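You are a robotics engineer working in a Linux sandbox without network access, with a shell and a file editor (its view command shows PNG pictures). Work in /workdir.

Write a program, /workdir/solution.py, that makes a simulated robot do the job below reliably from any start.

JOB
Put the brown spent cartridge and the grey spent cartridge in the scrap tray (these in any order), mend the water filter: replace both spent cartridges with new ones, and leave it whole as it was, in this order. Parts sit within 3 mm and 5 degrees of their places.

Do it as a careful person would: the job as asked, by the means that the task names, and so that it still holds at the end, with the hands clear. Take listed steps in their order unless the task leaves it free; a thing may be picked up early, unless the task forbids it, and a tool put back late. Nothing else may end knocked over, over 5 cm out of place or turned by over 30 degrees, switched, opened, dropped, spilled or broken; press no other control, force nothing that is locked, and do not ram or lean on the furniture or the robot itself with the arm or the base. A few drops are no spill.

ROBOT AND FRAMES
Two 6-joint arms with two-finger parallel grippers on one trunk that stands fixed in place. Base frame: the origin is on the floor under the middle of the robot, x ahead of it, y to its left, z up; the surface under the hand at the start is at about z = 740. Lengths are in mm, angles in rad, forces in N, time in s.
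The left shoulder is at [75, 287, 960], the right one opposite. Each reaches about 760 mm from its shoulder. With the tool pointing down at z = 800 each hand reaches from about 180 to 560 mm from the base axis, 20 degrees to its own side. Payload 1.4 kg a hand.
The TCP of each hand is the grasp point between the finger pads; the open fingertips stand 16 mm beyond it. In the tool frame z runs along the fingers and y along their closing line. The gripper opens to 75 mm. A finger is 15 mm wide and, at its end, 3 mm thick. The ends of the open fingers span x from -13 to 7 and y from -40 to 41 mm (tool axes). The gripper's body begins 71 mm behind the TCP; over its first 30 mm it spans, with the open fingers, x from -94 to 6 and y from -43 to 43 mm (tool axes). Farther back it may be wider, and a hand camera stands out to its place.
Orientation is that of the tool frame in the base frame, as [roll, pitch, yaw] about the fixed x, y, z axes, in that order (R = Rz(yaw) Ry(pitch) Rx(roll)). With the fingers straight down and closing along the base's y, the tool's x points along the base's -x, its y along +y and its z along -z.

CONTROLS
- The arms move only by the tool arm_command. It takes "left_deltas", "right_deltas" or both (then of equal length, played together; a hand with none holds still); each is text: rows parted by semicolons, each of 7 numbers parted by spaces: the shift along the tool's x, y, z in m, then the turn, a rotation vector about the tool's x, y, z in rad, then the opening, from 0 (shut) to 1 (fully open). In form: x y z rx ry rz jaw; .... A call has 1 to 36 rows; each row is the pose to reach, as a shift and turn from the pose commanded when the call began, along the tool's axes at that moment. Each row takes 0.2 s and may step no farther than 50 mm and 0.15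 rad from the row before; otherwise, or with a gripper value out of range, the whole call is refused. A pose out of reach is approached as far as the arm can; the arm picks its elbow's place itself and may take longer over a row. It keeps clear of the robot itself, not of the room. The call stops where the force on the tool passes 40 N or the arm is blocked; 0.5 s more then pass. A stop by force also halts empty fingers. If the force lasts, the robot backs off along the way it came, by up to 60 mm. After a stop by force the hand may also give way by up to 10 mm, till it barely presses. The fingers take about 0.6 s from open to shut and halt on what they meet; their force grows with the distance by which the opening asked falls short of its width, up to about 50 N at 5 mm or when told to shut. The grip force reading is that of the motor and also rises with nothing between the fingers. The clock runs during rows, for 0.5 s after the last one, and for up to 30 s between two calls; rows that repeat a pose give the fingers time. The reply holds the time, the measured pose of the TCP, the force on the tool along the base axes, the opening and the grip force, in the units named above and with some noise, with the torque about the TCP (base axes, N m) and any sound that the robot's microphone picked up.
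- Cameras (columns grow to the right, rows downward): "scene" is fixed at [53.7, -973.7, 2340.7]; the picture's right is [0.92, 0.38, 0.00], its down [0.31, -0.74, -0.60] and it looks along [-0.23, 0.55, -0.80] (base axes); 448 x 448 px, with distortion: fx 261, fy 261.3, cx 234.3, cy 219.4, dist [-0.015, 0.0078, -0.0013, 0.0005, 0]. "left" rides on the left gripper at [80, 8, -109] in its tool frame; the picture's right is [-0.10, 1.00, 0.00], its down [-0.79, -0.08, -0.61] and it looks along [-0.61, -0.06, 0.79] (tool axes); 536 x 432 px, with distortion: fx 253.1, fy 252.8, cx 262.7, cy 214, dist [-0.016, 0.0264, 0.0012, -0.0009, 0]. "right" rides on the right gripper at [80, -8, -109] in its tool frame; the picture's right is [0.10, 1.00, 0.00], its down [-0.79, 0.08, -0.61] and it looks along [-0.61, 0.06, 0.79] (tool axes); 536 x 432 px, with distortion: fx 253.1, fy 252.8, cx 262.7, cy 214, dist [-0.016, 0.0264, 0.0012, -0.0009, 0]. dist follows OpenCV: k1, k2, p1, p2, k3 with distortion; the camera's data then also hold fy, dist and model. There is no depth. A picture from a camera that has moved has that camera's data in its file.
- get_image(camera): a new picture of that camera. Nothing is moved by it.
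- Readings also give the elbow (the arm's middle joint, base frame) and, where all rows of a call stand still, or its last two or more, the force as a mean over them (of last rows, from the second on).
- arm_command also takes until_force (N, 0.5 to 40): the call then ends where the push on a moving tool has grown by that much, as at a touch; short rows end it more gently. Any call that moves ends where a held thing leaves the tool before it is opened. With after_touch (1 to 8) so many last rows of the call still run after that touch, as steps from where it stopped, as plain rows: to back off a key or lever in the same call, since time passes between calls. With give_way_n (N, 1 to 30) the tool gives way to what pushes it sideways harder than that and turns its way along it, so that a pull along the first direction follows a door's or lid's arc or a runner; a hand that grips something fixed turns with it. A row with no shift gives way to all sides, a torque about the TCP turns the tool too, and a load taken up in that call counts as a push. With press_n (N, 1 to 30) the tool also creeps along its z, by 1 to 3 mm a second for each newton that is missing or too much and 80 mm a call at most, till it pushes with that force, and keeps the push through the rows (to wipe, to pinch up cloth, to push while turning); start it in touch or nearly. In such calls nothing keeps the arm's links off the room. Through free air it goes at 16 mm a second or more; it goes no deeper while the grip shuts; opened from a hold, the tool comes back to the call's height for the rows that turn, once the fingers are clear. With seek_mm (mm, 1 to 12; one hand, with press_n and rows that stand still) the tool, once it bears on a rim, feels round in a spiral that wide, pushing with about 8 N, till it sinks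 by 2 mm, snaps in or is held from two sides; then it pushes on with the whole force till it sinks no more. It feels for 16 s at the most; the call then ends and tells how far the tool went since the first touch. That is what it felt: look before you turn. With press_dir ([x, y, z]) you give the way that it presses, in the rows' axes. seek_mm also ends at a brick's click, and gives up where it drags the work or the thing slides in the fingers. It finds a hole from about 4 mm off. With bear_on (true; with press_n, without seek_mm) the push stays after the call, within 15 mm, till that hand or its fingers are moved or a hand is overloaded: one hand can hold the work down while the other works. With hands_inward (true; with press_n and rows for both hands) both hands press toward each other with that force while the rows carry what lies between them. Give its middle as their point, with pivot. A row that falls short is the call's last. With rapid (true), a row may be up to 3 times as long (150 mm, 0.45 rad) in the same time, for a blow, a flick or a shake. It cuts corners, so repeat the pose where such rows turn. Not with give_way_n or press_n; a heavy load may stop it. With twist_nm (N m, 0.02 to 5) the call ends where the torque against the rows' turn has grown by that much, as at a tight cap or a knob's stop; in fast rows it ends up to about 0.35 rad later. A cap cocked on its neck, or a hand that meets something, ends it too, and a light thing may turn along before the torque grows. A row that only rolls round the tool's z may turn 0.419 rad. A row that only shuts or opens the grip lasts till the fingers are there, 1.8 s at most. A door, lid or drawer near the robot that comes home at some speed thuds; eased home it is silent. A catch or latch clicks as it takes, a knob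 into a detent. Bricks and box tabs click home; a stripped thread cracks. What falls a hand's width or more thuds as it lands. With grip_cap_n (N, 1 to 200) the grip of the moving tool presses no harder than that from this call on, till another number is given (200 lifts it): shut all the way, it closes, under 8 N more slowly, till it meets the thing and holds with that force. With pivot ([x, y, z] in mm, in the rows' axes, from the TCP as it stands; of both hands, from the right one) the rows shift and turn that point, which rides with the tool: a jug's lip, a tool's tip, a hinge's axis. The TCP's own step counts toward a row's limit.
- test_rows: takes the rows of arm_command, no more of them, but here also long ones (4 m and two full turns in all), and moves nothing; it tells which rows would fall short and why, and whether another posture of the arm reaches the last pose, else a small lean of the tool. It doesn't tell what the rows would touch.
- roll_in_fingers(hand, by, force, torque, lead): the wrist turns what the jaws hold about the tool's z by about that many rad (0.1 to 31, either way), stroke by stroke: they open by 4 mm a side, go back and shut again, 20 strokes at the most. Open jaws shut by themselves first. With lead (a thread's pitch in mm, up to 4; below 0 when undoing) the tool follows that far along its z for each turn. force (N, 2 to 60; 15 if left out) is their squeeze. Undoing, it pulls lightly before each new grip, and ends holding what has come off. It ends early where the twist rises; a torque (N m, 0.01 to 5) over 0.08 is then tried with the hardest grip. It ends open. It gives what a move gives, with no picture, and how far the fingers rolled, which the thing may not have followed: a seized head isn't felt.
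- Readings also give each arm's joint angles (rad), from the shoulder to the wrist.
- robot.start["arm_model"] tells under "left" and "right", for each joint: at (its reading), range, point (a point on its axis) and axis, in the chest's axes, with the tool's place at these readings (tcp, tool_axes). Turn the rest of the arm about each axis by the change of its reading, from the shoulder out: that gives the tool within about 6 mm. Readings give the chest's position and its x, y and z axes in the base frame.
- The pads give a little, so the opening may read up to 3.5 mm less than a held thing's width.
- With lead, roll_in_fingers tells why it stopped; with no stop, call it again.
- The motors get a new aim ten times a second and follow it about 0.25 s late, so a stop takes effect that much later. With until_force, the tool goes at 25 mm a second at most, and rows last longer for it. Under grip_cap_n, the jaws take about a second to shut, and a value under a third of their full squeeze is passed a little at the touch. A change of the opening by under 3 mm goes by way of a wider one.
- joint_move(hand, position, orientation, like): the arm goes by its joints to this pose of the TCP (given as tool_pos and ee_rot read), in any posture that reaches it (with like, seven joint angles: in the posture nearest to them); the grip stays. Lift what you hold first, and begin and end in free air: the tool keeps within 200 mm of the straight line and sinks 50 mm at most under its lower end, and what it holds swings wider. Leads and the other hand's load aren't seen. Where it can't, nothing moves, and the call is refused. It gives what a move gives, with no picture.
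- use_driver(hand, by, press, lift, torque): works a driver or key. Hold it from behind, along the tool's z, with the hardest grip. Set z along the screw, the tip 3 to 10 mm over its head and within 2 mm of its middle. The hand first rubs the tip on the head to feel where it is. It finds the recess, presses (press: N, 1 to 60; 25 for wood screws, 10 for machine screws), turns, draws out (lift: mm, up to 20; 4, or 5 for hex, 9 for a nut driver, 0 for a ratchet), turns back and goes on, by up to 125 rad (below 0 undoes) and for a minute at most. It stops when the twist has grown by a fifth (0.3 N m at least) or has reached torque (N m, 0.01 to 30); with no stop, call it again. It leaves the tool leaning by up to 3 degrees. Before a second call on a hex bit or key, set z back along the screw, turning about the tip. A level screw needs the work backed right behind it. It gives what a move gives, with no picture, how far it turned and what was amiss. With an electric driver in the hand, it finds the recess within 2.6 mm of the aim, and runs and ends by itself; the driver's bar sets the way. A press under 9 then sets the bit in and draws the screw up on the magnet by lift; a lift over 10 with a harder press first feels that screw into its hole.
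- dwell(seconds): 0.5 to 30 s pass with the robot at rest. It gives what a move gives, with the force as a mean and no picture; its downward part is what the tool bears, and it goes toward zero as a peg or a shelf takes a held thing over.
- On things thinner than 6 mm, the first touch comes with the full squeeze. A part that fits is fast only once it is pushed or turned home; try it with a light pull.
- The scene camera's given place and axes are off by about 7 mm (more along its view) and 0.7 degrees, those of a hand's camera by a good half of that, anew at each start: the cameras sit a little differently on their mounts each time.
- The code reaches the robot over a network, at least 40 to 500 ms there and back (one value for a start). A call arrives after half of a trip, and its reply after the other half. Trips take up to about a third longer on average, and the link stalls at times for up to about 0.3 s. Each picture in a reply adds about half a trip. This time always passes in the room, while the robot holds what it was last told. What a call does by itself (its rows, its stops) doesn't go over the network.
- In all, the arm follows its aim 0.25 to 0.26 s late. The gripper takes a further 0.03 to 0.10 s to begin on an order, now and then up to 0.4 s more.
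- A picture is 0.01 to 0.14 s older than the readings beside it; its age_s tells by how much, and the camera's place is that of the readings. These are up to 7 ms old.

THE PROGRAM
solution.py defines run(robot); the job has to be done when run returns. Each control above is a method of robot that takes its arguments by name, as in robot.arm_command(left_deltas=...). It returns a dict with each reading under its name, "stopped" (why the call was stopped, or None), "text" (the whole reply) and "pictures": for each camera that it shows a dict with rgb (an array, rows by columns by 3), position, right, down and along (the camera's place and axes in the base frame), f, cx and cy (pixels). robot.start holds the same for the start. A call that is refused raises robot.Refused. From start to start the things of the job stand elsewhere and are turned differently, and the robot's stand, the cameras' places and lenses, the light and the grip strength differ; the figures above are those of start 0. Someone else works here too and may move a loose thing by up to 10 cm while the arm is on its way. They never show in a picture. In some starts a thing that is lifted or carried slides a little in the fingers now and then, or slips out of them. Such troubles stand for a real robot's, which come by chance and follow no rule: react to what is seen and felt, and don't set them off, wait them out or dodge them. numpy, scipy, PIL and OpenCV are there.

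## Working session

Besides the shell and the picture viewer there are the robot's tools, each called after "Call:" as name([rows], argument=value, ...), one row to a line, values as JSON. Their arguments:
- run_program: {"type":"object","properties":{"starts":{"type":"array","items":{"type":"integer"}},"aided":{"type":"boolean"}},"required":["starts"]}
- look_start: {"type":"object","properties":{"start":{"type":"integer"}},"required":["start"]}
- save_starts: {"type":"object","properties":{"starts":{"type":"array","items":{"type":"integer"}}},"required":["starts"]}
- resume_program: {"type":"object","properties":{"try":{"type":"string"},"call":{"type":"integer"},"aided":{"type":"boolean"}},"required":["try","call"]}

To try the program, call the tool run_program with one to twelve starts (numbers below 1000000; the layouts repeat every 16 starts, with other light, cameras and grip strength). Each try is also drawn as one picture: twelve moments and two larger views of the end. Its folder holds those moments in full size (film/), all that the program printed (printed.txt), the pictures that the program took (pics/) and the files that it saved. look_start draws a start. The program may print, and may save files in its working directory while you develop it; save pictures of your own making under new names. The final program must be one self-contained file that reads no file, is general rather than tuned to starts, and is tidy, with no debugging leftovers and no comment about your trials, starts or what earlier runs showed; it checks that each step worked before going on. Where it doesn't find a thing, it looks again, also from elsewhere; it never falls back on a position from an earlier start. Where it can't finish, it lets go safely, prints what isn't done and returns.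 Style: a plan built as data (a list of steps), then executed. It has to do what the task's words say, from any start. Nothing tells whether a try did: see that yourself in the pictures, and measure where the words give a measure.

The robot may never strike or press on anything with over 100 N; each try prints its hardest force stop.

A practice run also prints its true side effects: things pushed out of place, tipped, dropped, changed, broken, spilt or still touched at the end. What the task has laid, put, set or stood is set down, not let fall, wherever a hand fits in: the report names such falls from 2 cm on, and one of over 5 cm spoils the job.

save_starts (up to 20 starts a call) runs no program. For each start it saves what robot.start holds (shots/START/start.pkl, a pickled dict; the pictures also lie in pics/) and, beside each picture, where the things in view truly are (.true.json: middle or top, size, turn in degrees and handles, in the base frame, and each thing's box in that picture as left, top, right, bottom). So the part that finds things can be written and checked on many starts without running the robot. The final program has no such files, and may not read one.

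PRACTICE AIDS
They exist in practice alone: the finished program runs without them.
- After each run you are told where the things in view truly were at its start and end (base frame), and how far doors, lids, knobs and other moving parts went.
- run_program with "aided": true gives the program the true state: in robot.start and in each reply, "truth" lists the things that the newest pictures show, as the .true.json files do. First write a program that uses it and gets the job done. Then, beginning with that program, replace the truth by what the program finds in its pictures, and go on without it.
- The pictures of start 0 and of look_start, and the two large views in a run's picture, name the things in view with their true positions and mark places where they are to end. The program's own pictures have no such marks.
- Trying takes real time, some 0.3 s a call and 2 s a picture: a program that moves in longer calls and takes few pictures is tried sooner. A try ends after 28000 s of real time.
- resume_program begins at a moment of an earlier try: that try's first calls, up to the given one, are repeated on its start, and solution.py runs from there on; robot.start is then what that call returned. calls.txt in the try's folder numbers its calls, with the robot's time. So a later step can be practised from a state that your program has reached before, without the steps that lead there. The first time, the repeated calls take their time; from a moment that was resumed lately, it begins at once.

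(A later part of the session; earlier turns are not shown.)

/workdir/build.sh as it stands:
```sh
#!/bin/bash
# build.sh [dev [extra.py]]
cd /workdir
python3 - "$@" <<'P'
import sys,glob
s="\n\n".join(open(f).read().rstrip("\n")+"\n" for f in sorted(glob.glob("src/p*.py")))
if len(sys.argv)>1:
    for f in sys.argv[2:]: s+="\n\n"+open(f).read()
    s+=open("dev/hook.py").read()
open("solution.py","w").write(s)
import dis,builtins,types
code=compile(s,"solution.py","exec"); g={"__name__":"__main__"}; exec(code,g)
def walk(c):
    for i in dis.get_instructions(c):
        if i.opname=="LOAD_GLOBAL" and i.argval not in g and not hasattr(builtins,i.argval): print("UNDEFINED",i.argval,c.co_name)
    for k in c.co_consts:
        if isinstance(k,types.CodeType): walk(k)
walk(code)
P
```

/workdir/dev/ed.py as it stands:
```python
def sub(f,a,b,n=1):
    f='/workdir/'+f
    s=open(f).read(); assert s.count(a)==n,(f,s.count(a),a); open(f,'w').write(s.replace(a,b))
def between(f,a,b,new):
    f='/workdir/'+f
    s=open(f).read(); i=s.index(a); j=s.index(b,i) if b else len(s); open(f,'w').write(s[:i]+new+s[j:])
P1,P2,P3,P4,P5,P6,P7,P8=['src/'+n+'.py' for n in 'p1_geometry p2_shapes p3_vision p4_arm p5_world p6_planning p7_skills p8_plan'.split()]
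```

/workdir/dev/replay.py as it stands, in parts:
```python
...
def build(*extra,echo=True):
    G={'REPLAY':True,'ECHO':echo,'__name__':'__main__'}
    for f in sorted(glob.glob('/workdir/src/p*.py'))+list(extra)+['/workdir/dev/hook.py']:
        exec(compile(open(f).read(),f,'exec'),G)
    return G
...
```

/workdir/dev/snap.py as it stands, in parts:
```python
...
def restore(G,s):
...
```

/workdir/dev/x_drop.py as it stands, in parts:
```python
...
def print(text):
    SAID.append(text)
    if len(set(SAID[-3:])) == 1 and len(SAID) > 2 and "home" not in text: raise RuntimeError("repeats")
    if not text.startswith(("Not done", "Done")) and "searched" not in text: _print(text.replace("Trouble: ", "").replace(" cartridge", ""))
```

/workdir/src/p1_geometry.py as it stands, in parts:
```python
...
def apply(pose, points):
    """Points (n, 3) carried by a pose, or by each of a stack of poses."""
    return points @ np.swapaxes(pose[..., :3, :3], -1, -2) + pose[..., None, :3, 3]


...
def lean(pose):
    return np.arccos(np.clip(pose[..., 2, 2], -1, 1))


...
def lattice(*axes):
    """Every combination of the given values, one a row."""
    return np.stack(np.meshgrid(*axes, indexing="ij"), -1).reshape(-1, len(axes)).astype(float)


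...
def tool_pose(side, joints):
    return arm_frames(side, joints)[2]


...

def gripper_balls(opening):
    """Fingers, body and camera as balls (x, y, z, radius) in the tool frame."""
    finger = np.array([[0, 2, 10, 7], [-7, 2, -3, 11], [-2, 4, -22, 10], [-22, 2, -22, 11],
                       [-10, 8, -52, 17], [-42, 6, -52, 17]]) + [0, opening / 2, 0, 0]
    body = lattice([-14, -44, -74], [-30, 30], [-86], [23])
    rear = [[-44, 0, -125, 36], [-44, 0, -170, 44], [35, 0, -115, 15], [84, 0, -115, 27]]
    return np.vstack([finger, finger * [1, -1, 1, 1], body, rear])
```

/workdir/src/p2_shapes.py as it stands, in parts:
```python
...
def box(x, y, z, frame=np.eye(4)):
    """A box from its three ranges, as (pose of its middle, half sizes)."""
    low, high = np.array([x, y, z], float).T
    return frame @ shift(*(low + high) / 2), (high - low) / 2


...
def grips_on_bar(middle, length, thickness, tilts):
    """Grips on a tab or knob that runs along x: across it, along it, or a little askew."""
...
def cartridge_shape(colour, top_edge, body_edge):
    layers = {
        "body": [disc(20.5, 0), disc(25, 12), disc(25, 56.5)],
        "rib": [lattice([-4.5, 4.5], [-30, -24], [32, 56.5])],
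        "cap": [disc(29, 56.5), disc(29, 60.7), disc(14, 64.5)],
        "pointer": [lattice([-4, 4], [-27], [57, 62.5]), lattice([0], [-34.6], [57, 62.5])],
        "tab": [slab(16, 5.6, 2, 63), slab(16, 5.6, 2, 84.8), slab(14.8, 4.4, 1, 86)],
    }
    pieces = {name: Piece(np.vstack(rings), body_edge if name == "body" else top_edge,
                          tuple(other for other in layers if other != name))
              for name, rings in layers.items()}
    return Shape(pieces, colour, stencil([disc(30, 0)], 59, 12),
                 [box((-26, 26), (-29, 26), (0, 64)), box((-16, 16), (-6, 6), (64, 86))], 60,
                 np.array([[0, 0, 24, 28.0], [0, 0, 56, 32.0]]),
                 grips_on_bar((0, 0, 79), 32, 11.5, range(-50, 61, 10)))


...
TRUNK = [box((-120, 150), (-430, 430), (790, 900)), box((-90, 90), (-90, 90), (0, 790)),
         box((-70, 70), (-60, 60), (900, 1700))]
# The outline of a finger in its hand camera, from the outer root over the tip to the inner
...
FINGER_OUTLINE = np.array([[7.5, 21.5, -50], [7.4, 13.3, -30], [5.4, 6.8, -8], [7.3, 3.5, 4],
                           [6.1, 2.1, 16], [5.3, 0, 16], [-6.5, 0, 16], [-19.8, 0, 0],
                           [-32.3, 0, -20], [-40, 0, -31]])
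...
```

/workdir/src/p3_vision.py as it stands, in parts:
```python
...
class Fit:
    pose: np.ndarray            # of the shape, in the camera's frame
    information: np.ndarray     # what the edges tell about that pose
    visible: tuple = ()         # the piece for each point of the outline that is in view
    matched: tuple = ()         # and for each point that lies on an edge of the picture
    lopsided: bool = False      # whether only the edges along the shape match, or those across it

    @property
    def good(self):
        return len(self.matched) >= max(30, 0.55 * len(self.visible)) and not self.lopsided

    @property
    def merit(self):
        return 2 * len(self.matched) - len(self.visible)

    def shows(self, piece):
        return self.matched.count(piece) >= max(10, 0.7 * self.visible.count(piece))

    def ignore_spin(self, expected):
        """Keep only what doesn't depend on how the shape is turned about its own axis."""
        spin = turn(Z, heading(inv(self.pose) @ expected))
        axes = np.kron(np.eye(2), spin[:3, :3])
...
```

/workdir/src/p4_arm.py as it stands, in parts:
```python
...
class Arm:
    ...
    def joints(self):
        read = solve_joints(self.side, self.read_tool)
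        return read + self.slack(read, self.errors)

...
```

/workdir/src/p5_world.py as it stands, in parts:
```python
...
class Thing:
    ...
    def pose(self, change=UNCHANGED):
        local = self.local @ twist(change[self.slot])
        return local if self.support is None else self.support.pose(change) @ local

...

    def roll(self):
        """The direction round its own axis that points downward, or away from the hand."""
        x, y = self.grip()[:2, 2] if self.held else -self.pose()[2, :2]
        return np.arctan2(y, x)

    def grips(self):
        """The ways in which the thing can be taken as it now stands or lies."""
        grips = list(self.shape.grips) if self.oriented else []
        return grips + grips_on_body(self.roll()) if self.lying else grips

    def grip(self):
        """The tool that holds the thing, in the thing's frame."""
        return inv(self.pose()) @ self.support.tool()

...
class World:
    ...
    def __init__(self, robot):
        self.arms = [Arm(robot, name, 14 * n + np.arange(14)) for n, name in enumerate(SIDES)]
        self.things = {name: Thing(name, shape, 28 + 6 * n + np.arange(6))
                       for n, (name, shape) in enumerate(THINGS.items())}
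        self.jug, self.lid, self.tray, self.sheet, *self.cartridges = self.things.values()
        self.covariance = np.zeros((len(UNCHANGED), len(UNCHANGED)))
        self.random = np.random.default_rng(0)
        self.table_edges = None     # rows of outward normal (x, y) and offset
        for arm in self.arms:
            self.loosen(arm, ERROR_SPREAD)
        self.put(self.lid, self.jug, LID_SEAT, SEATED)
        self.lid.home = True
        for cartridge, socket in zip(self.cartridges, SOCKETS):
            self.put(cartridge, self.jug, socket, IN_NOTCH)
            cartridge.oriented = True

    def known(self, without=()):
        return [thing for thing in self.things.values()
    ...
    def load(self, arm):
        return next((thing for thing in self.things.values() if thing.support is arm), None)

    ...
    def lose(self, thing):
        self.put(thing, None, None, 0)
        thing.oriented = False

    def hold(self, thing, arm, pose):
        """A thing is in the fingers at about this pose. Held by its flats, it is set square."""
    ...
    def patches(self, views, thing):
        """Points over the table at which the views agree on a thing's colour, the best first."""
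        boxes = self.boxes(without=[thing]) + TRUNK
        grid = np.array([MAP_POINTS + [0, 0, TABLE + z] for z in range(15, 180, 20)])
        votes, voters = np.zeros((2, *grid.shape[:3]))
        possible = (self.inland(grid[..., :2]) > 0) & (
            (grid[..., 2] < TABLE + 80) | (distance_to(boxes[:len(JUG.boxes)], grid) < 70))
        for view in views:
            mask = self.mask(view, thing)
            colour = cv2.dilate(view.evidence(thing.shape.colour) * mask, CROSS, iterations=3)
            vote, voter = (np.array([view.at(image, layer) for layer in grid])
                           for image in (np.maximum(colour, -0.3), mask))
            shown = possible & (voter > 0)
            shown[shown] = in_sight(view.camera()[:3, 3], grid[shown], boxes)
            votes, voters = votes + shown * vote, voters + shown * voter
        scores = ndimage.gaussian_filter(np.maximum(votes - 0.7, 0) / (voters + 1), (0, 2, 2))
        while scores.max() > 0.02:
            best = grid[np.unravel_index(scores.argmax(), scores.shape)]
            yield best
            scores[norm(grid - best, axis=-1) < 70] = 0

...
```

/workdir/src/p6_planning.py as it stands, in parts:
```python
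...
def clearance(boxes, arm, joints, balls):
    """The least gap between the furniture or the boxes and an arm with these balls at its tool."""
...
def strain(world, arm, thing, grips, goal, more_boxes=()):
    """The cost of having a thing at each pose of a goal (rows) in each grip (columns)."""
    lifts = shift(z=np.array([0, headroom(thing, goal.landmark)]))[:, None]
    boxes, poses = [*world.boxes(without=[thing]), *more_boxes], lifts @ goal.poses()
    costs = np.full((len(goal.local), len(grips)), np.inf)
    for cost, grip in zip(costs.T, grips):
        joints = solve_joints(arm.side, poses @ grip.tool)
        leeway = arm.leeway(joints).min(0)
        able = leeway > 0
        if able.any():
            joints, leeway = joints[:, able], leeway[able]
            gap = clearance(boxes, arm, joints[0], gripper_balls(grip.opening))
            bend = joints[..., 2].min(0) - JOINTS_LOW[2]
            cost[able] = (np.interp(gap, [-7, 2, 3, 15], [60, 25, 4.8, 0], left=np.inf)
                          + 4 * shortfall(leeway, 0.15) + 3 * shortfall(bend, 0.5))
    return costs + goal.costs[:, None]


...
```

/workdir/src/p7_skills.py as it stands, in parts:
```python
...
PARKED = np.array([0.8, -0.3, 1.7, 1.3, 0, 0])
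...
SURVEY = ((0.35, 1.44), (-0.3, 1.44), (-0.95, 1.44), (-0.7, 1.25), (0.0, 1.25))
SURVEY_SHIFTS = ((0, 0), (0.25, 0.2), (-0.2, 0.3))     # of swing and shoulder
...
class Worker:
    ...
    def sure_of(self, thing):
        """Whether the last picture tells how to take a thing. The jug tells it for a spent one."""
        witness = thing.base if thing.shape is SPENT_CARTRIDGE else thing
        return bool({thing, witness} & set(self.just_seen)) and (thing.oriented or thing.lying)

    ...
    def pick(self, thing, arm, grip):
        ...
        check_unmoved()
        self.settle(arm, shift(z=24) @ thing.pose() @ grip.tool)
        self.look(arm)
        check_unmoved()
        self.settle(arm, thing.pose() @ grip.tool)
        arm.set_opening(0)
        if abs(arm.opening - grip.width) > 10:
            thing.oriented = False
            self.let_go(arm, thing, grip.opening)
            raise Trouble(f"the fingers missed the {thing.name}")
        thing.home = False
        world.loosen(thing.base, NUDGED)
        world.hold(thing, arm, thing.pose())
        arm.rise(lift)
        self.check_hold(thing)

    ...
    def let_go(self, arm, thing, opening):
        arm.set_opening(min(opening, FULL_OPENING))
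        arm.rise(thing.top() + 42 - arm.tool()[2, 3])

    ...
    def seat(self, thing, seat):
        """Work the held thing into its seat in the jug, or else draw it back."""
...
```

```bash
cd /workdir; cat dev/hook.py; cat dev/x_drop.py; cat dev/ed.py; cat s.sh n.sh; cat dev/t_case.py; ls dev dev/cases | head -120; df -h . | tail -1
```

```text
# ======== development hook
import pickle, time, traceback, sys
np.set_printoptions(precision=1, suppress=True, linewidth=200)
LOG, NOTES = [], []
def note(*a):
    NOTES.append(f"[{len(LOG)-1}] " + " ".join(str(x) for x in a))
    if globals().get("ECHO"): print(NOTES[-1])
class Proxy:
    def __init__(s, robot):
        s.r, s.start, s.Refused = robot, robot.start, robot.Refused
        LOG.append(("start", {}, robot.start))
    def __getattr__(s, name):
        def call(**k):
            r = getattr(s.r, name)(**k); LOG.append((name, k, r))
            if r.get("heard") or r.get("stopped"): note("  HEARD", r.get("heard"), "STOPPED", r.get("stopped"))
            return r
        return call
TRUE_NAME = {JUG: ("filter jug", (24.5, 0, 71)), LID: ("jug lid", (0, 0, 18.5)), TRAY: ("scrap tray", (0, 0, 15)), SHEET: ("leaflet", (0, 93, 133)),
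             NEW_CARTRIDGE: ("new cartridge", (0, -3, 43)), SPENT_CARTRIDGE: ("spent cartridge", (0, -3, 43))}
TRUTH = {}
def describe(thing):
    for n, k, r in LOG[-40:]:
        ts = [t for t in r.get("truth", []) if "centre" in t]
        if n in ("get_image", "start"):
            for name in {t["name"] for t in ts}:
                new = [t for t in ts if t["name"] == name]
                TRUTH[name] = new + [t for t in TRUTH.get(name, []) if all(norm(np.subtract(t["centre"], u["centre"])) > 45 for u in new)][:2]
    name, c = TRUE_NAME[thing.shape]; P = thing.pose(); p = (P @ [*c, 1])[:3]; yaw = np.degrees(heading(P))
    s = f"{thing.name[:11]} {p} {yaw:.1f} lean {np.degrees(lean(P)):.1f}"
    ts = [t for k, v in TRUTH.items() if name in k for t in v]
    if ts:
        t = min(ts, key=lambda t: norm(p - t["centre"])); m = 180 if thing.shape is TRAY else 360
        s += f" | err {p - t['centre']} {(yaw - t['yaw'] + m / 2) % m - m / 2:.1f} tilt {t['tilt']}"
    return s
def wrap(owner, name, before=None, after=None):
    f = owner[name] if isinstance(owner, dict) else getattr(owner, name)
    def g(*a, **k):
        if before: before(*a, **k)
        r = f(*a, **k)
        if after: after(r, *a, **k)
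        return r
    if isinstance(owner, dict): owner[name] = g
    else: setattr(owner, name, g)
LAST = {}
wrap(World, "correct", before=lambda s, fit, e, sl, sp: LAST.update(fit=fit, d2=(lambda d, w: d @ w @ d)(*fit.weigh(e, sp))))
wrap(World, "observe", after=lambda r, s, v, t, *a, **k: note("    see", v.arm.name[0], (f"{len(LAST['fit'].matched)}/{len(LAST['fit'].visible)} d{norm(LAST['fit'].pose[:3,3]):.0f} x{LAST['d2']:.0f} o{int(t.oriented)}" if r else "NO"), describe(t)))
wrap(World, "relocate", after=lambda r, s, t, *a: note("  RELOCATED", describe(t)))
wrap(World, "find", after=lambda r, s, v, t: note("find", t.name, r))
wrap(World, "observe_fingers", after=lambda r, s, v: note("  fingers", v.arm.name, v.arm.errors[8:11]))
def _glided(r, arm, tool, *a, **k):
    note("    glide", arm.name[0], tool[:3, 3], "miss", arm.miss(tool), np.degrees(untwist(arm.tool() @ inv(tool))[3:]), "F", np.array(LOG[-1][2][arm.name + "_contact_force"]), "w", arm.opening)
wrap(Arm, "glide", after=_glided)
wrap(Worker, "pick", before=lambda s, t, arm, g: note("PICK", arm.name, t.name, f"w{g.width:.0f} tilt {np.degrees(np.pi - lean(g.tool)):.0f} head {np.degrees(heading(g.tool)):.0f} t={LOG[-2][2].get('t')}"))
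wrap(Worker, "place", before=lambda s, t, g, p: note("PLACE", t.support.name, t.name, g and g.name, p[:3, 3], f"lean {np.degrees(lean(p)):.0f}"))
def _stroked(r, s, thing, seat, *a, **k):
    arm = thing.support; t = arm.robot.get_image(camera=arm.name).get("truth") if globals().get("STROKE_PICS") else None
    d = untwist(inv(s.world.jug.pose() @ seat) @ thing.pose())
    note("    stroke", d[:3], np.degrees(d[3:]), "F", np.array(LOG[-2 if t else -1][2].get(arm.name + "_mean force", 0)), describe(thing) if t else "")
wrap(Worker, "stroke", after=_stroked)
wrap(Worker, "locate", before=lambda s, t, *a, **k: note("LOCATE", t.name))
wrap(Worker, "search", before=lambda s, t: note("SEARCH", t.name))
wrap(World, "make_out", before=lambda s, v, t: note("MAKEOUT at", t.centre(), len(v)), after=lambda r, s, v, t: note("MAKEOUT", r))
wrap(World, "fit_views", after=lambda r, s, v, t, p: note("    fitv", r[0], (r[1] @ [0, 0, 43, 1])[:3], r[1][:3, 2] * 10, r[1][:3, 1] * 10))
wrap(Worker, "__init__", after=lambda r, s, robot: LAST.update(worker=s))
wrap(globals(), "best_hold", after=lambda r, w, t, g: note("  best_hold", round(r[0], 1), r[1] and r[1].name, len(g.local)))
wrap(Trouble, "__init__", before=lambda s, *a: note("TROUBLE", *a))
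_run = run
def run(robot):
    t0 = time.process_time()
    try: _run(Proxy(robot))
    except Exception: note(traceback.format_exc()); print(NOTES[-1].strip().split("\n")[-1])
    finally:
        note("cpu", round(time.process_time() - t0))
        if not globals().get("REPLAY"):
            pickle.dump(LOG, open("log.pkl", "wb")); open("notes.txt", "w").write("\n".join(NOTES) + "\n")
# practice only: open the fingers while carrying, once for each listed thing
DROPS = ["rear spent cartridge", "first new cartridge", "second new cartridge", "lid"]
_send, _place, DS = Arm.send, Worker.place, {}
def place(self, thing, *a):
    rng = DS.setdefault("rng", np.random.default_rng(int(abs(self.world.arms[0].given_mount[:3, :3].sum() * 1e7 + self.world.jug.local[0, 3] * 0)) % 100000 + SEED))
    if thing.name in DROPS and (thing.name != "lid" or a[0] is self.world.jug or LID_EARLY):
        DROPS.remove(thing.name); DS["at"] = thing.support, rng.uniform(0.1, 1.0)
    return _place(self, thing, *a)
def send(self, aims):
    if DS.get("at", [0])[0] is self:
        n = max(1, int(len(aims) * DS.pop("at")[1]))
        _send(self, aims[:n]); note("DROP", self.tool()[:3, 3])
        self.set_opening(min(self.opening + 25, 75)); self.rest(); self.set_opening(0)
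        raise Trouble("practice drop")
    return _send(self, aims)
Arm.send, Worker.place = send, place
SEED, LID_EARLY = 1, True
_print, SAID = print, []
def print(text):
    SAID.append(text)
    if len(set(SAID[-3:])) == 1 and len(SAID) > 2 and "home" not in text: raise RuntimeError("repeats")
    if not text.startswith(("Not done", "Done")) and "searched" not in text: _print(text.replace("Trouble: ", "").replace(" cartridge", ""))
def sub(f,a,b,n=1):
    f='/workdir/'+f
    s=open(f).read(); assert s.count(a)==n,(f,s.count(a),a); open(f,'w').write(s.replace(a,b))
def between(f,a,b,new):
    f='/workdir/'+f
    s=open(f).read(); i=s.index(a); j=s.index(b,i) if b else len(s); open(f,'w').write(s[:i]+new+s[j:])
P1,P2,P3,P4,P5,P6,P7,P8=['src/'+n+'.py' for n in 'p1_geometry p2_shapes p3_vision p4_arm p5_world p6_planning p7_skills p8_plan'.split()]
#!/bin/bash
/workdir/n.sh $1 ${2:-0} ${3:-9999} "DROP|MAKEOUT [TF]|TROUBLE|PICK|PLACE|HEARD" | grep -v "searched\|practice" | sed 's/ cartridge//; s/MAKEOUT /M/; s/ t=.*//; s/ STOPPED None//; s/ lean 0$//; s/ \[0. 0. 135.\]//; s/HEARD //; s/PICK/^/; s/PLACE/v/; s/ left / L /; s/ right / R /; s/tilt /t/; s/head /h/' | cut -c1-64 | tr '\n' ';'; echo
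#!/bin/bash
# n.sh run from to [grep pattern]
awk -v a=$2 -v b=$3 '{i=substr($1,2)+0; if(i>=a&&i<=b)print}' /workdir/runs/$1/notes.txt | sed 's/  */ /g; s/\[ /[/g; s/ \]/]/g' | grep -E "${4:-.}" | cut -c1-170
from snap import *
import time
G=build(echo=False);G.update(eval(os.environ.get('P','{}')));out=[]
for f in sum((sorted(glob.glob('cases/'+a)) for a in sys.argv[1:]),[]):
    w,vs,th,tr=restore(G,pickle.load(open(f,'rb')));t0=time.time();c=np.array(tr['centre']) if tr else np.zeros(3)
    if 'patches' in f:
        print(f[6:-4],th.name[:11],c,[int(np.linalg.norm(p-c)) for p in G['islice'](w.patches(vs,th),5)],'%.0fs'%(time.time()-t0))
    else:
        d=np.linalg.norm(th.centre()-c)
        if d>80 and not os.environ.get('ALL'): continue
        p=th.centre();del G['NOTES'][:];ok=w.make_out(vs,th)
        print(f[6:-4],th.name[:11],'off %.0f'%d,ok,sorted([int(n.split()[2]) for n in G['NOTES'] if 'fitv' in n])[::-1][:5],tr and (tr['tilt'],tr['yaw']),ok and ((th.pose()@[*G['TRUE_NAME'][th.shape][1],1])[:3]-c,round(np.degrees(G['lean'](th.pose()))),round(np.degrees(G['heading'](th.pose()))),th.oriented),'%.0fs'%(time.time()-t0))
        if os.environ.get('SHOW') or not ok:
          for ev in (0,1):
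            for v in (vs*2)[:4]:
                im=draw(G,w,v,things=[th])[::-1,::-1] if ok else v.rgb.clip(0,255).astype(np.uint8)[...,::-1]
                if ev: im=np.dstack([127+127*v.evidence(th.shape.colour)*w.mask(v,th)]*3).astype(np.uint8)
                u=v.project((np.linalg.inv(v.camera())@[*p,1])[:3]);k=2 if th is w.lid else 1
                out.append(cv2.resize(cv2.getRectSubPix(np.ascontiguousarray(im),(170*k,170*k),tuple(u.astype(float))),(170,170))[::-1,::-1])
if out: mont(out,8)
dev:
base0.py
cal.pkl
cal0.py
car0.py
cases
crop.py
e1.py
e2.py
e3.py
e4.py
e5.py
e6.py
ed.py
env0.py
fin0.py
fr.py
grid.py
hook.py
kin0.py
lay.py
lid0.py
lid1.py
lidposes.pkl
m.png
m_left.png
m_right.png
m_scene.png
mk_spin.py
mont.py
moves.py
pic.py
pics.py
replay.py
rim0.py
rim1.py
snap.py
spin.pkl
stiff.py
t_case.py
t_col.py
t_find.py
t_or.py
t_or2.py
t_plan.py
t_spin.py
vis0.py
x_base.py
x_drop.py
x_lid.py
x_survey.py

dev/cases:
make_out_033_start17_107.pkl
make_out_033_start17_116.pkl
make_out_033_start17_125.pkl
make_out_033_start17_156.pkl
make_out_033_start17_164.pkl
make_out_033_start17_98.pkl
make_out_033_start18_103.pkl
make_out_033_start18_111.pkl
make_out_033_start18_141.pkl
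make_out_033_start18_150.pkl
make_out_033_start18_94.pkl
make_out_033_start21_97.pkl
make_out_034_start17_118.pkl
make_out_034_start17_220.pkl
make_out_034_start17_337.pkl
make_out_034_start18_115.pkl
make_out_034_start18_123.pkl
make_out_034_start18_132.pkl
make_out_034_start18_142.pkl
make_out_034_start18_173.pkl
make_out_034_start18_182.pkl
make_out_034_start18_191.pkl
make_out_034_start18_200.pkl
make_out_034_start18_231.pkl
make_out_034_start18_299.pkl
make_out_034_start18_378.pkl
make_out_034_start21_119.pkl
make_out_034_start21_127.pkl
make_out_034_start21_157.pkl
make_out_034_start21_167.pkl
make_out_034_start21_176.pkl
make_out_034_start21_206.pkl
make_out_034_start21_215.pkl
make_out_034_start22_112.pkl
make_out_034_start22_121.pkl
make_out_034_start22_130.pkl
make_out_034_start22_183.pkl
make_out_034_start22_315.pkl
make_out_034_start22_512.pkl
make_out_035_start10_142.pkl
make_out_035_start10_211.pkl
make_out_035_start10_73.pkl
make_out_035_start11_161.pkl
make_out_035_start11_75.pkl
make_out_035_start12_160.pkl
make_out_035_start12_227.pkl
make_out_035_start12_322.pkl
make_out_035_start12_364.pkl
make_out_035_start12_408.pkl
make_out_035_start12_72.pkl
make_out_035_start12_80.pkl
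make_out_035_start8_116.pkl
make_out_035_start8_161.pkl
make_out_035_start8_73.pkl
make_out_035_start9_118.pkl
make_out_035_start9_211.pkl
make_out_035_start9_219.pkl
make_out_035_start9_228.pkl
make_out_035_start9_237.pkl
make_out_035_start9_267.pkl
make_out_035_start9_342.pkl
make_out_035_start9_552.pkl
patches_033_start17_147.pkl
patches_033_start17_89.pkl
patches_033_start18_133.pkl
patches_033_start18_85.pkl
patches_033_start21_88.pkl
/dev/vda        252G  6.4G   75G   8% /
```

```bash
cd /workdir/dev; cat > /tmp/e.py <<'E'
from ed import *
between(P1,"def gripper_balls(opening):",None,'''def gripper_balls(*openings):
    """Fingers at each opening, body and camera as balls (x, y, z, radius) in the tool frame."""
    finger = np.array([[0, 2, 10, 7], [-7, 2, -3, 11], [-2, 4, -22, 10], [-22, 2, -22, 11],
                       [-10, 8, -52, 17], [-42, 6, -52, 17]])
    fingers = np.vstack([finger + [0, opening / 2, 0, 0] for opening in openings])
    body = lattice([-14, -44, -74], [-30, 30], [-86], [23])
    rear = [[-44, 0, -125, 36], [-44, 0, -170, 44], [35, 0, -115, 15], [84, 0, -115, 27]]
    return np.vstack([fingers, fingers * [1, -1, 1, 1], body, rear])
''')
sub(P6,"""            gap = clearance(boxes, arm, joints[0], gripper_balls(grip.opening))
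""","""            closing = np.linspace(grip.opening, grip.width, 4)
            gap = clearance(boxes, arm, joints[0], gripper_balls(*closing))
""")
sub(P2,"""         box((-70, 70), (-60, 60), (900, 1700))]""","""         box((-70, 70), (-60, 60), (900, 1700)),
         box((10, 120), (250, 350), (900, 1010)), box((10, 120), (-350, -250), (900, 1010))]""")
E
python3 /tmp/e.py 2>&1 || PYTHONPATH=. python3 /tmp/e.py; cd ..; ./build.sh dev; cd dev; python3 t_case.py 'patches_*'
```

```text
Traceback (most recent call last):
  File "/tmp/e.py", line 1, in <module>
    from ed import *
ModuleNotFoundError: No module named 'ed'
patches_033_start17_147 front spent [471.  99. 884.] [14, 323, 338, 370, 272] 3s
patches_033_start17_89 front spent [471.  99. 884.] [14, 342, 372, 282, 291] 3s
patches_033_start18_133 front spent [397.  47. 869.] [16, 59, 320, 116, 264] 3s
patches_033_start18_85 front spent [397.  47. 869.] [15, 61, 72, 271, 116] 3s
patches_033_start21_88 front spent [517. 227. 766.] [15, 81, 334, 429, 182] 3s
patches_034_start17_109 rear spent  [396.  -3. 869.] [430, 378, 23, 344, 405] 3s
patches_034_start17_211 first new c [ 262. -152.  768.] [25, 66, 336] 3s
patches_034_start17_329 second new  [517. -73. 783.] [32, 54, 149, 314, 78] 3s
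patches_034_start18_106 rear spent  [366.  54. 868.] [22, 147, 297, 365, 308] 3s
patches_034_start18_164 rear spent  [366.  54. 868.] [22, 146, 299, 144, 291] 3s
patches_034_start18_222 rear spent  [366.  54. 868.] [17, 147, 290, 140, 521] 3s
patches_034_start18_290 first new c [426. 160. 783.] [16, 56, 125] 2s
patches_034_start18_369 second new  [ 430. -151.  783.] [14, 61, 102, 71, 183] 3s
patches_034_start21_111 rear spent  [333. 220. 770.] [24, 65, 500, 378, 106] 3s
patches_034_start21_149 rear spent  [333. 220. 770.] [29, 67, 378, 44, 57] 3s
patches_034_start21_197 rear spent  [333. 220. 770.] [16, 58, 85, 378, 489] 3s
patches_034_start22_104 rear spent  [346. 233. 770.] [30, 82, 519, 93, 54] 3s
patches_034_start22_174 first new c [545.  48. 770.] [13, 171, 71, 276, 123] 2s
patches_034_start22_306 second new  [519. 161. 766.] [28, 136, 329, 96] 3s
patches_034_start22_503 lid [382. -33. 826.] [72, 45, 34, 97, 103] 3s
patches_035_start10_134 rear spent  [393.  26. 867.] [431, 14, 400, 348, 150] 3s
patches_035_start10_202 first new c [473. 234. 770.] [28, 522, 429, 45, 266] 3s
patches_035_start10_302 second new  [ 414. -335.  766.] [31, 183] 3s
patches_035_start10_324 second new  [ 414. -335.  766.] [30, 195, 67] 3s
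patches_035_start10_346 second new  [ 414. -335.  766.] [26, 183, 441] 3s
patches_035_start10_387 second new  [ 414. -335.  766.] [32, 187, 72, 441] 3s
patches_035_start10_409 second new  [ 414. -335.  766.] [30, 197, 67] 3s
patches_035_start10_431 second new  [ 414. -335.  766.] [27, 187] 3s
patches_035_start10_64 lid [ 340. -183.  758.] [93, 95, 31, 70, 76] 2s
patches_035_start11_152 rear spent  [382.  10. 866.] [41, 90, 45, 181, 466] 3s
patches_035_start11_66 lid [415. 283. 778.] [87, 33, 40, 102, 66] 2s
patches_035_start12_151 rear spent  [410. 146. 766.] [23, 124, 299, 72, 201] 3s
patches_035_start12_218 first new c [446. 134. 766.] [11, 382, 78, 308, 81] 2s
patches_035_start12_314 second new  [ 455. -273.  871.] [31, 337, 278, 54, 494] 2s
patches_035_start12_356 second new  [ 455. -273.  871.] [33, 344, 494, 284] 3s
patches_035_start12_400 second new  [ 455. -273.  871.] [30, 339, 111, 72, 195] 3s
patches_035_start12_64 lid [ 512. -494.  758.] [99, 105, 37, 39, 51] 3s
patches_035_start8_107 lid [427. 125. 758.] [76, 76, 26, 85, 75] 2s
patches_035_start8_151 lid [427. 125. 758.] [29, 64, 70, 44, 104] 2s
patches_035_start8_63 lid [427. 125. 758.] [35, 64, 40, 67, 77] 2s
patches_035_start9_108 lid [307.  77. 773.] [93, 100, 54, 30, 56] 2s
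patches_035_start9_203 rear spent  [ 432. -120.  868.] [148, 19, 459, 171, 402] 3s
patches_035_start9_259 rear spent  [ 432. -120.  868.] [13, 169, 148, 350, 60] 3s
patches_035_start9_333 first new c [300. 123. 769.] [23, 69, 544] 2s
patches_035_start9_437 second new  [169. 208. 770.] [54, 48, 700] 2s
patches_035_start9_459 second new  [169. 208. 770.] [28, 69, 502, 698] 3s
patches_035_start9_498 second new  [169. 208. 770.] [56, 48, 693, 471] 3s
patches_035_start9_520 second new  [169. 208. 770.] [695, 54, 48] 2s
patches_035_start9_542 second new  [169. 208. 770.] [31, 503, 58, 700] 2s
```

```bash
cd /workdir/dev; cat > t_tmp.py <<'E'
from snap import *
G=build(echo=False); globals().update({k:v for k,v in G.items() if k!='__name__'})
# finger edge vs the cartridge
prof=np.vstack([np.linspace(a,b,20) for a,b in zip(FINGER_OUTLINE[:-1],FINGER_OUTLINE[1:])]); prof[:,1]=5.7
for t in (-90,-75,-50,0,40,50,60,75,90):
    g=grips_on_bar((0,0,79),32,11.5,[t])[0]
    p=apply(g.tool,prof); r=np.hypot(p[:,0],p[:,1]); top=np.interp(r,[14,29],[64.5,60.7])
    print(t, np.round(np.maximum(p[:,2]-top,r-29).min(),1))
w,vs,th,tr=restore(G,pickle.load(open('cases/make_out_035_start11_161.pkl','rb')))
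a=w.arms[0]
for j in [PARKED]+[np.array([s+aside,f-0.13,1.57-f,p,0,0]) for s,p in SURVEY for aside,f in SURVEY_SHIFTS[:1]]:
    print(j, tool_pose(1,j)[:3,3], clearance([],a,j,gripper_balls(75)))
E
python3 t_tmp.py; cat snap.py | head -60
```

```text
-90 -11.0
-75 -4.4
-50 3.1
0 4.5
40 2.9
50 3.4
60 4.2
75 6.0
90 7.2
[ 0.8 -0.3  1.7  1.3  0.   0. ] [ 224.5  469.4 1076.9] 112.30034325519202
[ 0.3 -0.1  1.6  1.4  0.   0. ] [ 285.9  382.5 1069.7] 134.3600667808757
[-0.3 -0.1  1.6  1.4  0.   0. ] [ 289.8  228.9 1069.7] 135.1633079837742
[-0.9 -0.1  1.6  1.4  0.   0. ] [ 199.9  104.4 1069.7] 76.07860329708174
[-0.7 -0.1  1.6  1.2  0.   0. ] [ 278.8  115.7 1077.8] 130.76488603151253
[ 0.  -0.1  1.6  1.2  0.   0. ] [ 346.1  300.  1077.8] 140.9155686290902
"""snap.py RUN[:stop]... : keep world state + views of each patches / make_out call in cases/"""
from replay import *
import io,contextlib,os,types
def state(w,views,thing,log):
    nm=lambda s: None if s is None else s.name
    tr={}
    for n,k,r in log[-40:]:
        for t in r.get('truth',[]):
            if 'centre' in t and n=='get_image': tr[(t['name'],tuple(np.round(np.array(t['centre'])/20)))]=t
    return dict(start=log[0][2],cov=w.covariance.copy(),err=[a.errors.copy() for a in w.arms],tc=[a.table_colour for a in w.arms],rt=[a.read_tool for a in w.arms],
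      things={n:(nm(t.support),None if t.local is None else t.local.copy(),t.oriented) for n,t in w.things.items()},edges=w.table_edges,
      views=[(v.arm.name,v.lens,v.opening) for v in views],thing=thing.name,truth=list(tr.values()))
def restore(G,s):
    w=G['World'](types.SimpleNamespace(start=s['start']));w.covariance=s['cov'].copy();w.table_edges=s['edges']
    by={a.name:a for a in w.arms};by.update(w.things);by[None]=None
    for a,e,c,r in zip(w.arms,s['err'],s['tc'],s['rt']): a.errors,a.table_colour,a.read_tool=e.copy(),c,r
    for n,(sp,l,o) in s['things'].items(): t=w.things[n];t.support,t.local,t.oriented=by[sp],l,o
    vs=[]
    for a,p,o in s['views']: v=G['View'](by[a],p);v.opening=o;vs.append(v)
    th=w.things[s['thing']];name=G['TRUE_NAME'][th.shape][0]
    oth=[(t.pose()@[0,0,43,1])[:3] for t in w.known([th]) if t.shape is th.shape]
    ts=[t for t in s['truth'] if name in t['name'] and all(np.linalg.norm(o-t['centre'])>35 for o in oth)]
    return w,vs,th,(ts[-1] if ts else None)
if __name__=='__main__':
  os.makedirs('cases',exist_ok=True)
  for spec in sys.argv[1:]:
    run,_,stop=spec.partition(':')
    G={'REPLAY':True,'ECHO':False,'__name__':'__main__'};exec(compile(open(f'/workdir/runs/{run}/solution.py').read(),'s','exec'),G)
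    for kind in ('patches','make_out'):
        G['wrap'](G['World'],kind,before=lambda w,v,t,*a,kind=kind: pickle.dump(state(w,v,t,G['LOG']),open(f"cases/{kind}_{run}_{len(G['LOG'])-1}.pkl",'wb')))
    with contextlib.redirect_stdout(io.StringIO()):
        try: G['run'](Replay(run,int(stop) if stop else None))
        except End: pass
```

```bash
cd /workdir/dev; cat > /tmp/e.py <<'E'
from ed import *
sub(P2,"grips_on_bar((0, 0, 79), 32, 11.5, range(-50, 61, 10)))","grips_on_bar((0, 0, 79), 32, 11.5, [*range(-50, 61, 10), 75, 90]))")
sub(P5,'''    def roll(self):
''','''    @property
    def tumbled(self):
        """Whether it leans, lies, or is in the jug without being in its seat."""
        return bool(lean(self.pose()) > 0.2) or self.base is not self and not self.home

    def roll(self):
''')
sub(P5,"grips = list(self.shape.grips) if self.oriented else []","grips = list(self.shape.grips) if self.oriented or self.tumbled else []")
sub(P5,"""            cartridge.oriented = True

""","""            cartridge.oriented = cartridge.home = True

""")
sub(P5,"""        scores = ndimage.gaussian_filter(np.maximum(votes - 0.7, 0) / (voters + 1), (0, 2, 2))
""","""        blur = (thing.shape.radius / 47) ** 2 * np.array([0, 1, 1])
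        scores = ndimage.gaussian_filter(np.maximum(votes - 0.7, 0) / (voters + 1), blur)
""")
sub(P7,"return bool({thing, witness} & set(self.just_seen)) and (thing.oriented or thing.lying)","return bool({thing, witness} & set(self.just_seen) and thing.grips())")
sub(P7,"""            thing.oriented = False
            self.let_go(arm, thing, grip.opening)
""","""            self.let_go(arm, thing, grip.opening)
            thing.oriented = False
            if thing.tumbled:
                world.lose(thing)
""")
E
PYTHONPATH=. python3 /tmp/e.py; cd ..; ./build.sh dev; cd dev; python3 t_case.py 'patches_035_start8*' 'patches_035_start9_108*' 'patches_035_start1?_6?.pkl' 'patches_034_start22_503*'
```

```text
patches_035_start8_107 lid [427. 125. 758.] [34, 40, 66, 104, 74] 3s
patches_035_start8_151 lid [427. 125. 758.] [10, 64, 64, 74, 82] 3s
patches_035_start8_63 lid [427. 125. 758.] [17, 61, 72, 78, 84] 2s
patches_035_start9_108 lid [307.  77. 773.] [28, 43, 97, 56, 85] 2s
patches_035_start10_64 lid [ 340. -183.  758.] [40, 37, 48, 110, 77] 3s
patches_035_start11_66 lid [415. 283. 778.] [52, 28, 52, 61, 104] 2s
patches_035_start12_64 lid [ 512. -494.  758.] [60, 17, 57, 106, 83] 2s
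patches_034_start22_503 lid [382. -33. 826.] [33, 98, 54, 85, 91] 2s
```

```bash
cd /workdir/dev; cat > /tmp/e.py <<'E'
from ed import *
sub(P7,"return bool({thing, witness} & set(self.just_seen) and thing.grips())","return bool({thing, witness} & set(self.just_seen)) and (thing.oriented or thing.tumbled)")
E
PYTHONPATH=. python3 /tmp/e.py; cd ..; ./build.sh dev
```

```text
(no output)
```

Call:
run_program(starts=[40,41,42,43,44,45,46,47,32])

```text
start 40: the program ran to its end; ended at 536 s after 232 calls; force stops 0; side effects: none; picture: runs/036_start40/film.png
truly, at the start (base frame, mm): scrap tray top [308.0, 294.0, 744.0], turned -45.0 degrees; filter jug middle [453.0, -97.0, 811.0], turned -38.0 degrees; new cartridge middle [546.0, 48.0, 783.0], turned 69.0 degrees; new cartridge middle [678.0, 44.0, 783.0], turned 130.0 degrees; jug lid middle [433.0, -82.0, 894.0], turned -38.0 degrees; scrap tray middle [308.0, 294.0, 755.0], turned -45.0 degrees
truly, at the end (base frame, mm): spent cartridge middle [366.0, 306.0, 787.0], turned -91.0 degrees; spent cartridge middle [302.0, 230.0, 787.0], turned 75.0 degrees; filter jug middle [453.0, -97.0, 811.0], turned -38.0 degrees; new cartridge middle [478.0, -119.0, 828.0], turned -38.0 degrees; new cartridge middle [407.0, -64.0, 828.0], turned -38.0 degrees; jug lid middle [434.0, -82.0, 894.0], turned -38.0 degrees; scrap tray middle [308.0, 293.0, 755.0], turned -45.0 degrees
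Done: take the lid off
Done: scrap the front spent cartridge
Done: scrap the rear spent cartridge
Done: seat a new cartridge in the front socket
Done: seat a new cartridge in the rear socket
Done: click the lid on

start 41: the program ran to its end; ended at 1778 s after 672 calls; force stops 0; side effects: none; picture: runs/036_start41/film.png
truly, at the start (base frame, mm): spent cartridge middle [448.0, -120.0, 828.0], turned -59.0 degrees; scrap tray top [378.0, 223.0, 744.0], turned -45.0 degrees; spent cartridge middle [494.0, -198.0, 828.0], turned -59.0 degrees; filter jug middle [480.0, -168.0, 811.0], turned -59.0 degrees; new cartridge middle [527.0, 53.0, 783.0], turned 146.0 degrees; new cartridge middle [600.0, -67.0, 783.0], turned 137.0 degrees; jug lid middle [467.0, -146.0, 894.0], turned -59.0 degrees; scrap tray middle [378.0, 223.0, 755.0], turned -45.0 degrees
truly, at the end (base frame, mm): spent cartridge middle [437.0, 236.0, 787.0], turned -105.0 degrees; scrap tray top [378.0, 223.0, 744.0], turned -45.0 degrees; spent cartridge middle [369.0, 166.0, 787.0], turned 120.0 degrees; filter jug middle [479.0, -168.0, 811.0], turned -59.0 degrees; new cartridge middle [227.0, 578.0, 766.0], turned 174.0 degrees; new cartridge middle [600.0, -67.0, 783.0], turned 137.0 degrees; jug lid middle [299.0, 51.0, 758.0], turned 136.0 degrees; scrap tray middle [378.0, 223.0, 755.0], turned -45.0 degrees
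Done: take the lid off
Done: scrap the front spent cartridge
Done: scrap the rear spent cartridge
Trouble: stopped in row 6 (left hand): the held thing left the tool; the commanded pose is now the measured one
Trouble: the first new cartridge is nowhere to be seen
Trouble: the first new cartridge is nowhere to be seen
Trouble: the first new cartridge is nowhere to be seen
Trouble: the first new cartridge is nowhere to be seen
Trouble: the first new cartridge is nowhere to be seen
Trouble: the first new cartridge is nowhere to be seen
Trouble: the first new cartridge is nowhere to be seen
Trouble: the first new cartridge is nowhere to be seen
Trouble: the first new cartridge is nowhere to be seen
Trouble: the first new cartridge is nowhere to be seen
Trouble: the first new cartridge is nowhere to be seen
Trouble: the first new cartridge is nowhere to be seen
Trouble: the first new cartridge is nowhere to be seen
Trouble: the first new cartridge is nowhere to be seen
Trouble: the first new cartridge is nowhere to be seen
Giving up: 16 attempts with the first new cartridge were in vain
Not done: seat a new cartridge in the front socket
Not done: seat a new cartridge in the rear socket
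Not done: click the lid on

start 42: the program ran to its end; ended at 334 s after 200 calls; force stops 0; side effects: none; picture: runs/036_start42/film.png
truly, at the start (base frame, mm): scrap tray top [718.0, 117.0, 744.0], turned -135.0 degrees; filter jug middle [439.0, 43.0, 811.0], turned -144.0 degrees; new cartridge middle [598.0, -13.0, 783.0], turned 108.0 degrees; new cartridge middle [360.0, -339.0, 783.0], turned -77.0 degrees; jug lid middle [459.0, 58.0, 894.0], turned -144.0 degrees
truly, at the end (base frame, mm): spent cartridge middle [703.0, 181.0, 787.0], turned -120.0 degrees; scrap tray top [718.0, 117.0, 744.0], turned -135.0 degrees; spent cartridge middle [691.0, 108.0, 787.0], turned 134.0 degrees; filter jug middle [436.0, 40.0, 811.0], turned -144.0 degrees; new cartridge middle [481.0, 75.0, 828.0], turned -144.0 degrees; new cartridge middle [408.0, 23.0, 828.0], turned -144.0 degrees; jug lid middle [456.0, 54.0, 894.0], turned -144.0 degrees
Done: take the lid off
Done: scrap the front spent cartridge
Done: scrap the rear spent cartridge
Done: seat a new cartridge in the front socket
Done: seat a new cartridge in the rear socket
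Done: click the lid on

start 43: the program ran to its end; ended at 535 s after 257 calls; force stops 0; side effects: none; picture: runs/036_start43/film.png
truly, at the start (base frame, mm): scrap tray top [308.0, 364.0, 744.0], turned -45.0 degrees; spent cartridge middle [423.0, -20.0, 828.0], turned -52.0 degrees; filter jug middle [405.0, 8.0, 811.0], turned -52.0 degrees; new cartridge middle [649.0, -81.0, 783.0], turned -72.0 degrees; new cartridge middle [583.0, 86.0, 783.0], turned -109.0 degrees; jug lid middle [390.0, 27.0, 894.0], turned -52.0 degrees; scrap tray middle [308.0, 364.0, 755.0], turned -45.0 degrees
truly, at the end (base frame, mm): spent cartridge middle [366.0, 377.0, 787.0], turned -90.0 degrees; spent cartridge middle [294.0, 307.0, 787.0], turned -77.0 degrees; filter jug middle [406.0, 7.0, 811.0], turned -52.0 degrees; jug lid middle [390.0, 26.0, 894.0], turned -52.0 degrees; scrap tray middle [308.0, 364.0, 755.0], turned -45.0 degrees
Done: take the lid off
Done: scrap the front spent cartridge
Done: scrap the rear spent cartridge
Done: seat a new cartridge in the front socket
Trouble: the fingers missed the second new cartridge
Done: seat a new cartridge in the rear socket
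Trouble: the lid did not go home
Done: click the lid on

start 44: the program ran to its end; ended at 448 s after 223 calls; force stops 0; side effects: none; picture: runs/036_start44/film.png
truly, at the start (base frame, mm): spent cartridge middle [440.0, -181.0, 828.0], turned -89.0 degrees; scrap tray top [575.0, 240.0, 744.0], turned -90.0 degrees; spent cartridge middle [441.0, -271.0, 828.0], turned -89.0 degrees; filter jug middle [443.0, -237.0, 811.0], turned -89.0 degrees; new cartridge middle [627.0, 77.0, 783.0], turned 176.0 degrees; new cartridge middle [542.0, -34.0, 783.0], turned -89.0 degrees; jug lid middle [443.0, -213.0, 894.0], turned -89.0 degrees; scrap tray middle [575.0, 240.0, 755.0], turned -90.0 degrees
truly, at the end (base frame, mm): spent cartridge middle [623.0, 204.0, 787.0], turned -60.0 degrees; scrap tray top [575.0, 240.0, 744.0], turned -90.0 degrees; spent cartridge middle [516.0, 200.0, 787.0], turned -60.0 degrees; filter jug middle [443.0, -238.0, 811.0], turned -89.0 degrees; new cartridge middle [440.0, -181.0, 828.0], turned -89.0 degrees; new cartridge middle [441.0, -270.0, 828.0], turned -89.0 degrees; jug lid middle [443.0, -213.0, 894.0], turned -89.0 degrees
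Done: take the lid off
Done: scrap the front spent cartridge
Done: scrap the rear spent cartridge
Done: seat a new cartridge in the front socket
Done: seat a new cartridge in the rear socket
Done: click the lid on

start 45: the program ran to its end; ended at 409 s after 209 calls; force stops 0; side effects: none; picture: runs/036_start45/film.png
truly, at the start (base frame, mm): scrap tray top [308.0, 293.0, 744.0], turned -45.0 degrees; filter jug middle [412.0, -32.0, 811.0], turned -19.0 degrees; new cartridge middle [464.0, 173.0, 783.0], turned 33.0 degrees; new cartridge middle [714.0, -30.0, 783.0], turned -120.0 degrees; jug lid middle [389.0, -23.0, 894.0], turned -19.0 degrees; scrap tray middle [308.0, 293.0, 755.0], turned -45.0 degrees
truly, at the end (base frame, mm): spent cartridge middle [365.0, 307.0, 787.0], turned -90.0 degrees; spent cartridge middle [292.0, 235.0, 787.0], turned -105.0 degrees; filter jug middle [413.0, -31.0, 811.0], turned -19.0 degrees; new cartridge middle [358.0, -16.0, 828.0], turned -19.0 degrees; new cartridge middle [443.0, -45.0, 828.0], turned -19.0 degrees; jug lid middle [389.0, -23.0, 894.0], turned -19.0 degrees; scrap tray middle [308.0, 293.0, 755.0], turned -45.0 degrees
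Done: take the lid off
Done: scrap the front spent cartridge
Done: scrap the rear spent cartridge
Done: seat a new cartridge in the front socket
Done: seat a new cartridge in the rear socket
Done: click the lid on

start 46: the program ran to its end; ended at 369 s after 199 calls; force stops 0; side effects: none; picture: runs/036_start46/film.png
truly, at the start (base frame, mm): scrap tray top [308.0, 294.0, 744.0], turned -45.0 degrees; filter jug middle [444.0, -88.0, 811.0], turned -61.0 degrees; new cartridge middle [252.0, 60.0, 783.0], turned 163.0 degrees; new cartridge middle [698.0, -163.0, 783.0], turned -2.0 degrees; jug lid middle [432.0, -66.0, 894.0], turned -61.0 degrees; scrap tray middle [308.0, 294.0, 755.0], turned -45.0 degrees
truly, at the end (base frame, mm): spent cartridge middle [367.0, 307.0, 787.0], turned -90.0 degrees; spent cartridge middle [294.0, 232.0, 787.0], turned -30.0 degrees; filter jug middle [445.0, -88.0, 811.0], turned -61.0 degrees; jug lid middle [433.0, -66.0, 894.0], turned -61.0 degrees; scrap tray middle [308.0, 293.0, 755.0], turned -45.0 degrees
Done: take the lid off
Done: scrap the front spent cartridge
Done: scrap the rear spent cartridge
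Done: seat a new cartridge in the front socket
Done: seat a new cartridge in the rear socket
Done: click the lid on

start 47: the program ran to its end; ended at 392 s after 198 calls; force stops 0; side effects: none; picture: runs/036_start47/film.png
truly, at the start (base frame, mm): spent cartridge middle [401.0, -52.0, 828.0], turned -52.0 degrees; scrap tray top [308.0, 294.0, 744.0], turned -45.0 degrees; spent cartridge middle [456.0, -123.0, 828.0], turned -52.0 degrees; filter jug middle [438.0, -96.0, 811.0], turned -52.0 degrees; new cartridge middle [280.0, 74.0, 783.0], turned -110.0 degrees; new cartridge middle [620.0, -60.0, 783.0], turned 42.0 degrees; jug lid middle [423.0, -76.0, 894.0], turned -52.0 degrees; scrap tray middle [308.0, 294.0, 755.0], turned -45.0 degrees
truly, at the end (base frame, mm): spent cartridge middle [366.0, 305.0, 787.0], turned -90.0 degrees; scrap tray top [308.0, 294.0, 744.0], turned -45.0 degrees; spent cartridge middle [298.0, 234.0, 787.0], turned 60.0 degrees; filter jug middle [438.0, -96.0, 811.0], turned -52.0 degrees; jug lid middle [423.0, -76.0, 894.0], turned -52.0 degrees; scrap tray middle [308.0, 294.0, 755.0], turned -45.0 degrees
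Done: take the lid off
Done: scrap the front spent cartridge
Done: scrap the rear spent cartridge
Done: seat a new cartridge in the front socket
Done: seat a new cartridge in the rear socket
Done: click the lid on

start 32: the program ran to its end; ended at 710 s after 426 calls; force stops 0; side effects: none; picture: runs/036_start32/film.png
truly, at the start (base frame, mm): scrap tray top [308.0, 293.0, 744.0], turned -45.0 degrees; filter jug middle [438.0, -61.0, 811.0], turned -69.0 degrees; new cartridge middle [732.0, -81.0, 783.0], turned -53.0 degrees; new cartridge middle [617.0, 26.0, 783.0], turned -83.0 degrees; jug lid middle [430.0, -38.0, 894.0], turned -69.0 degrees; scrap tray middle [308.0, 293.0, 755.0], turned -45.0 degrees
truly, at the end (base frame, mm): spent cartridge middle [367.0, 306.0, 787.0], turned -90.0 degrees; spent cartridge middle [295.0, 233.0, 787.0], turned -30.0 degrees; filter jug middle [439.0, -61.0, 811.0], turned -69.0 degrees; jug lid middle [430.0, -38.0, 894.0], turned -69.0 degrees; scrap tray middle [308.0, 293.0, 755.0], turned -45.0 degrees
Done: take the lid off
Done: scrap the front spent cartridge
Done: scrap the rear spent cartridge
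Done: seat a new cartridge in the front socket
Trouble: stopped in row 12 (right hand): the arm was blocked; the commanded pose is now the measured one
Trouble: stopped in row 12 (right hand): the arm was blocked; the commanded pose is now the measured one
Trouble: stopped in row 12 (right hand): the arm was blocked; the commanded pose is now the measured one
Trouble: stopped in row 12 (right hand): the arm was blocked; the commanded pose is now the measured one
Trouble: stopped in row 12 (right hand): the arm was blocked; the commanded pose is now the measured one
Trouble: stopped in row 12 (right hand): the arm was blocked; the commanded pose is now the measured one
Trouble: stopped in row 12 (right hand): the arm was blocked; the commanded pose is now the measured one
Trouble: stopped in row 12 (right hand): the arm was blocked; the commanded pose is now the measured one
Trouble: stopped in row 12 (right hand): the arm was blocked; the commanded pose is now the measured one
Trouble: stopped in row 12 (right hand): the arm was blocked; the commanded pose is now the measured one
Done: seat a new cartridge in the rear socket
Trouble: stopped in row 8 (left hand): the held thing left the tool; the commanded pose is now the measured one
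Trouble: the lid had to be searched for
Done: click the lid on
```

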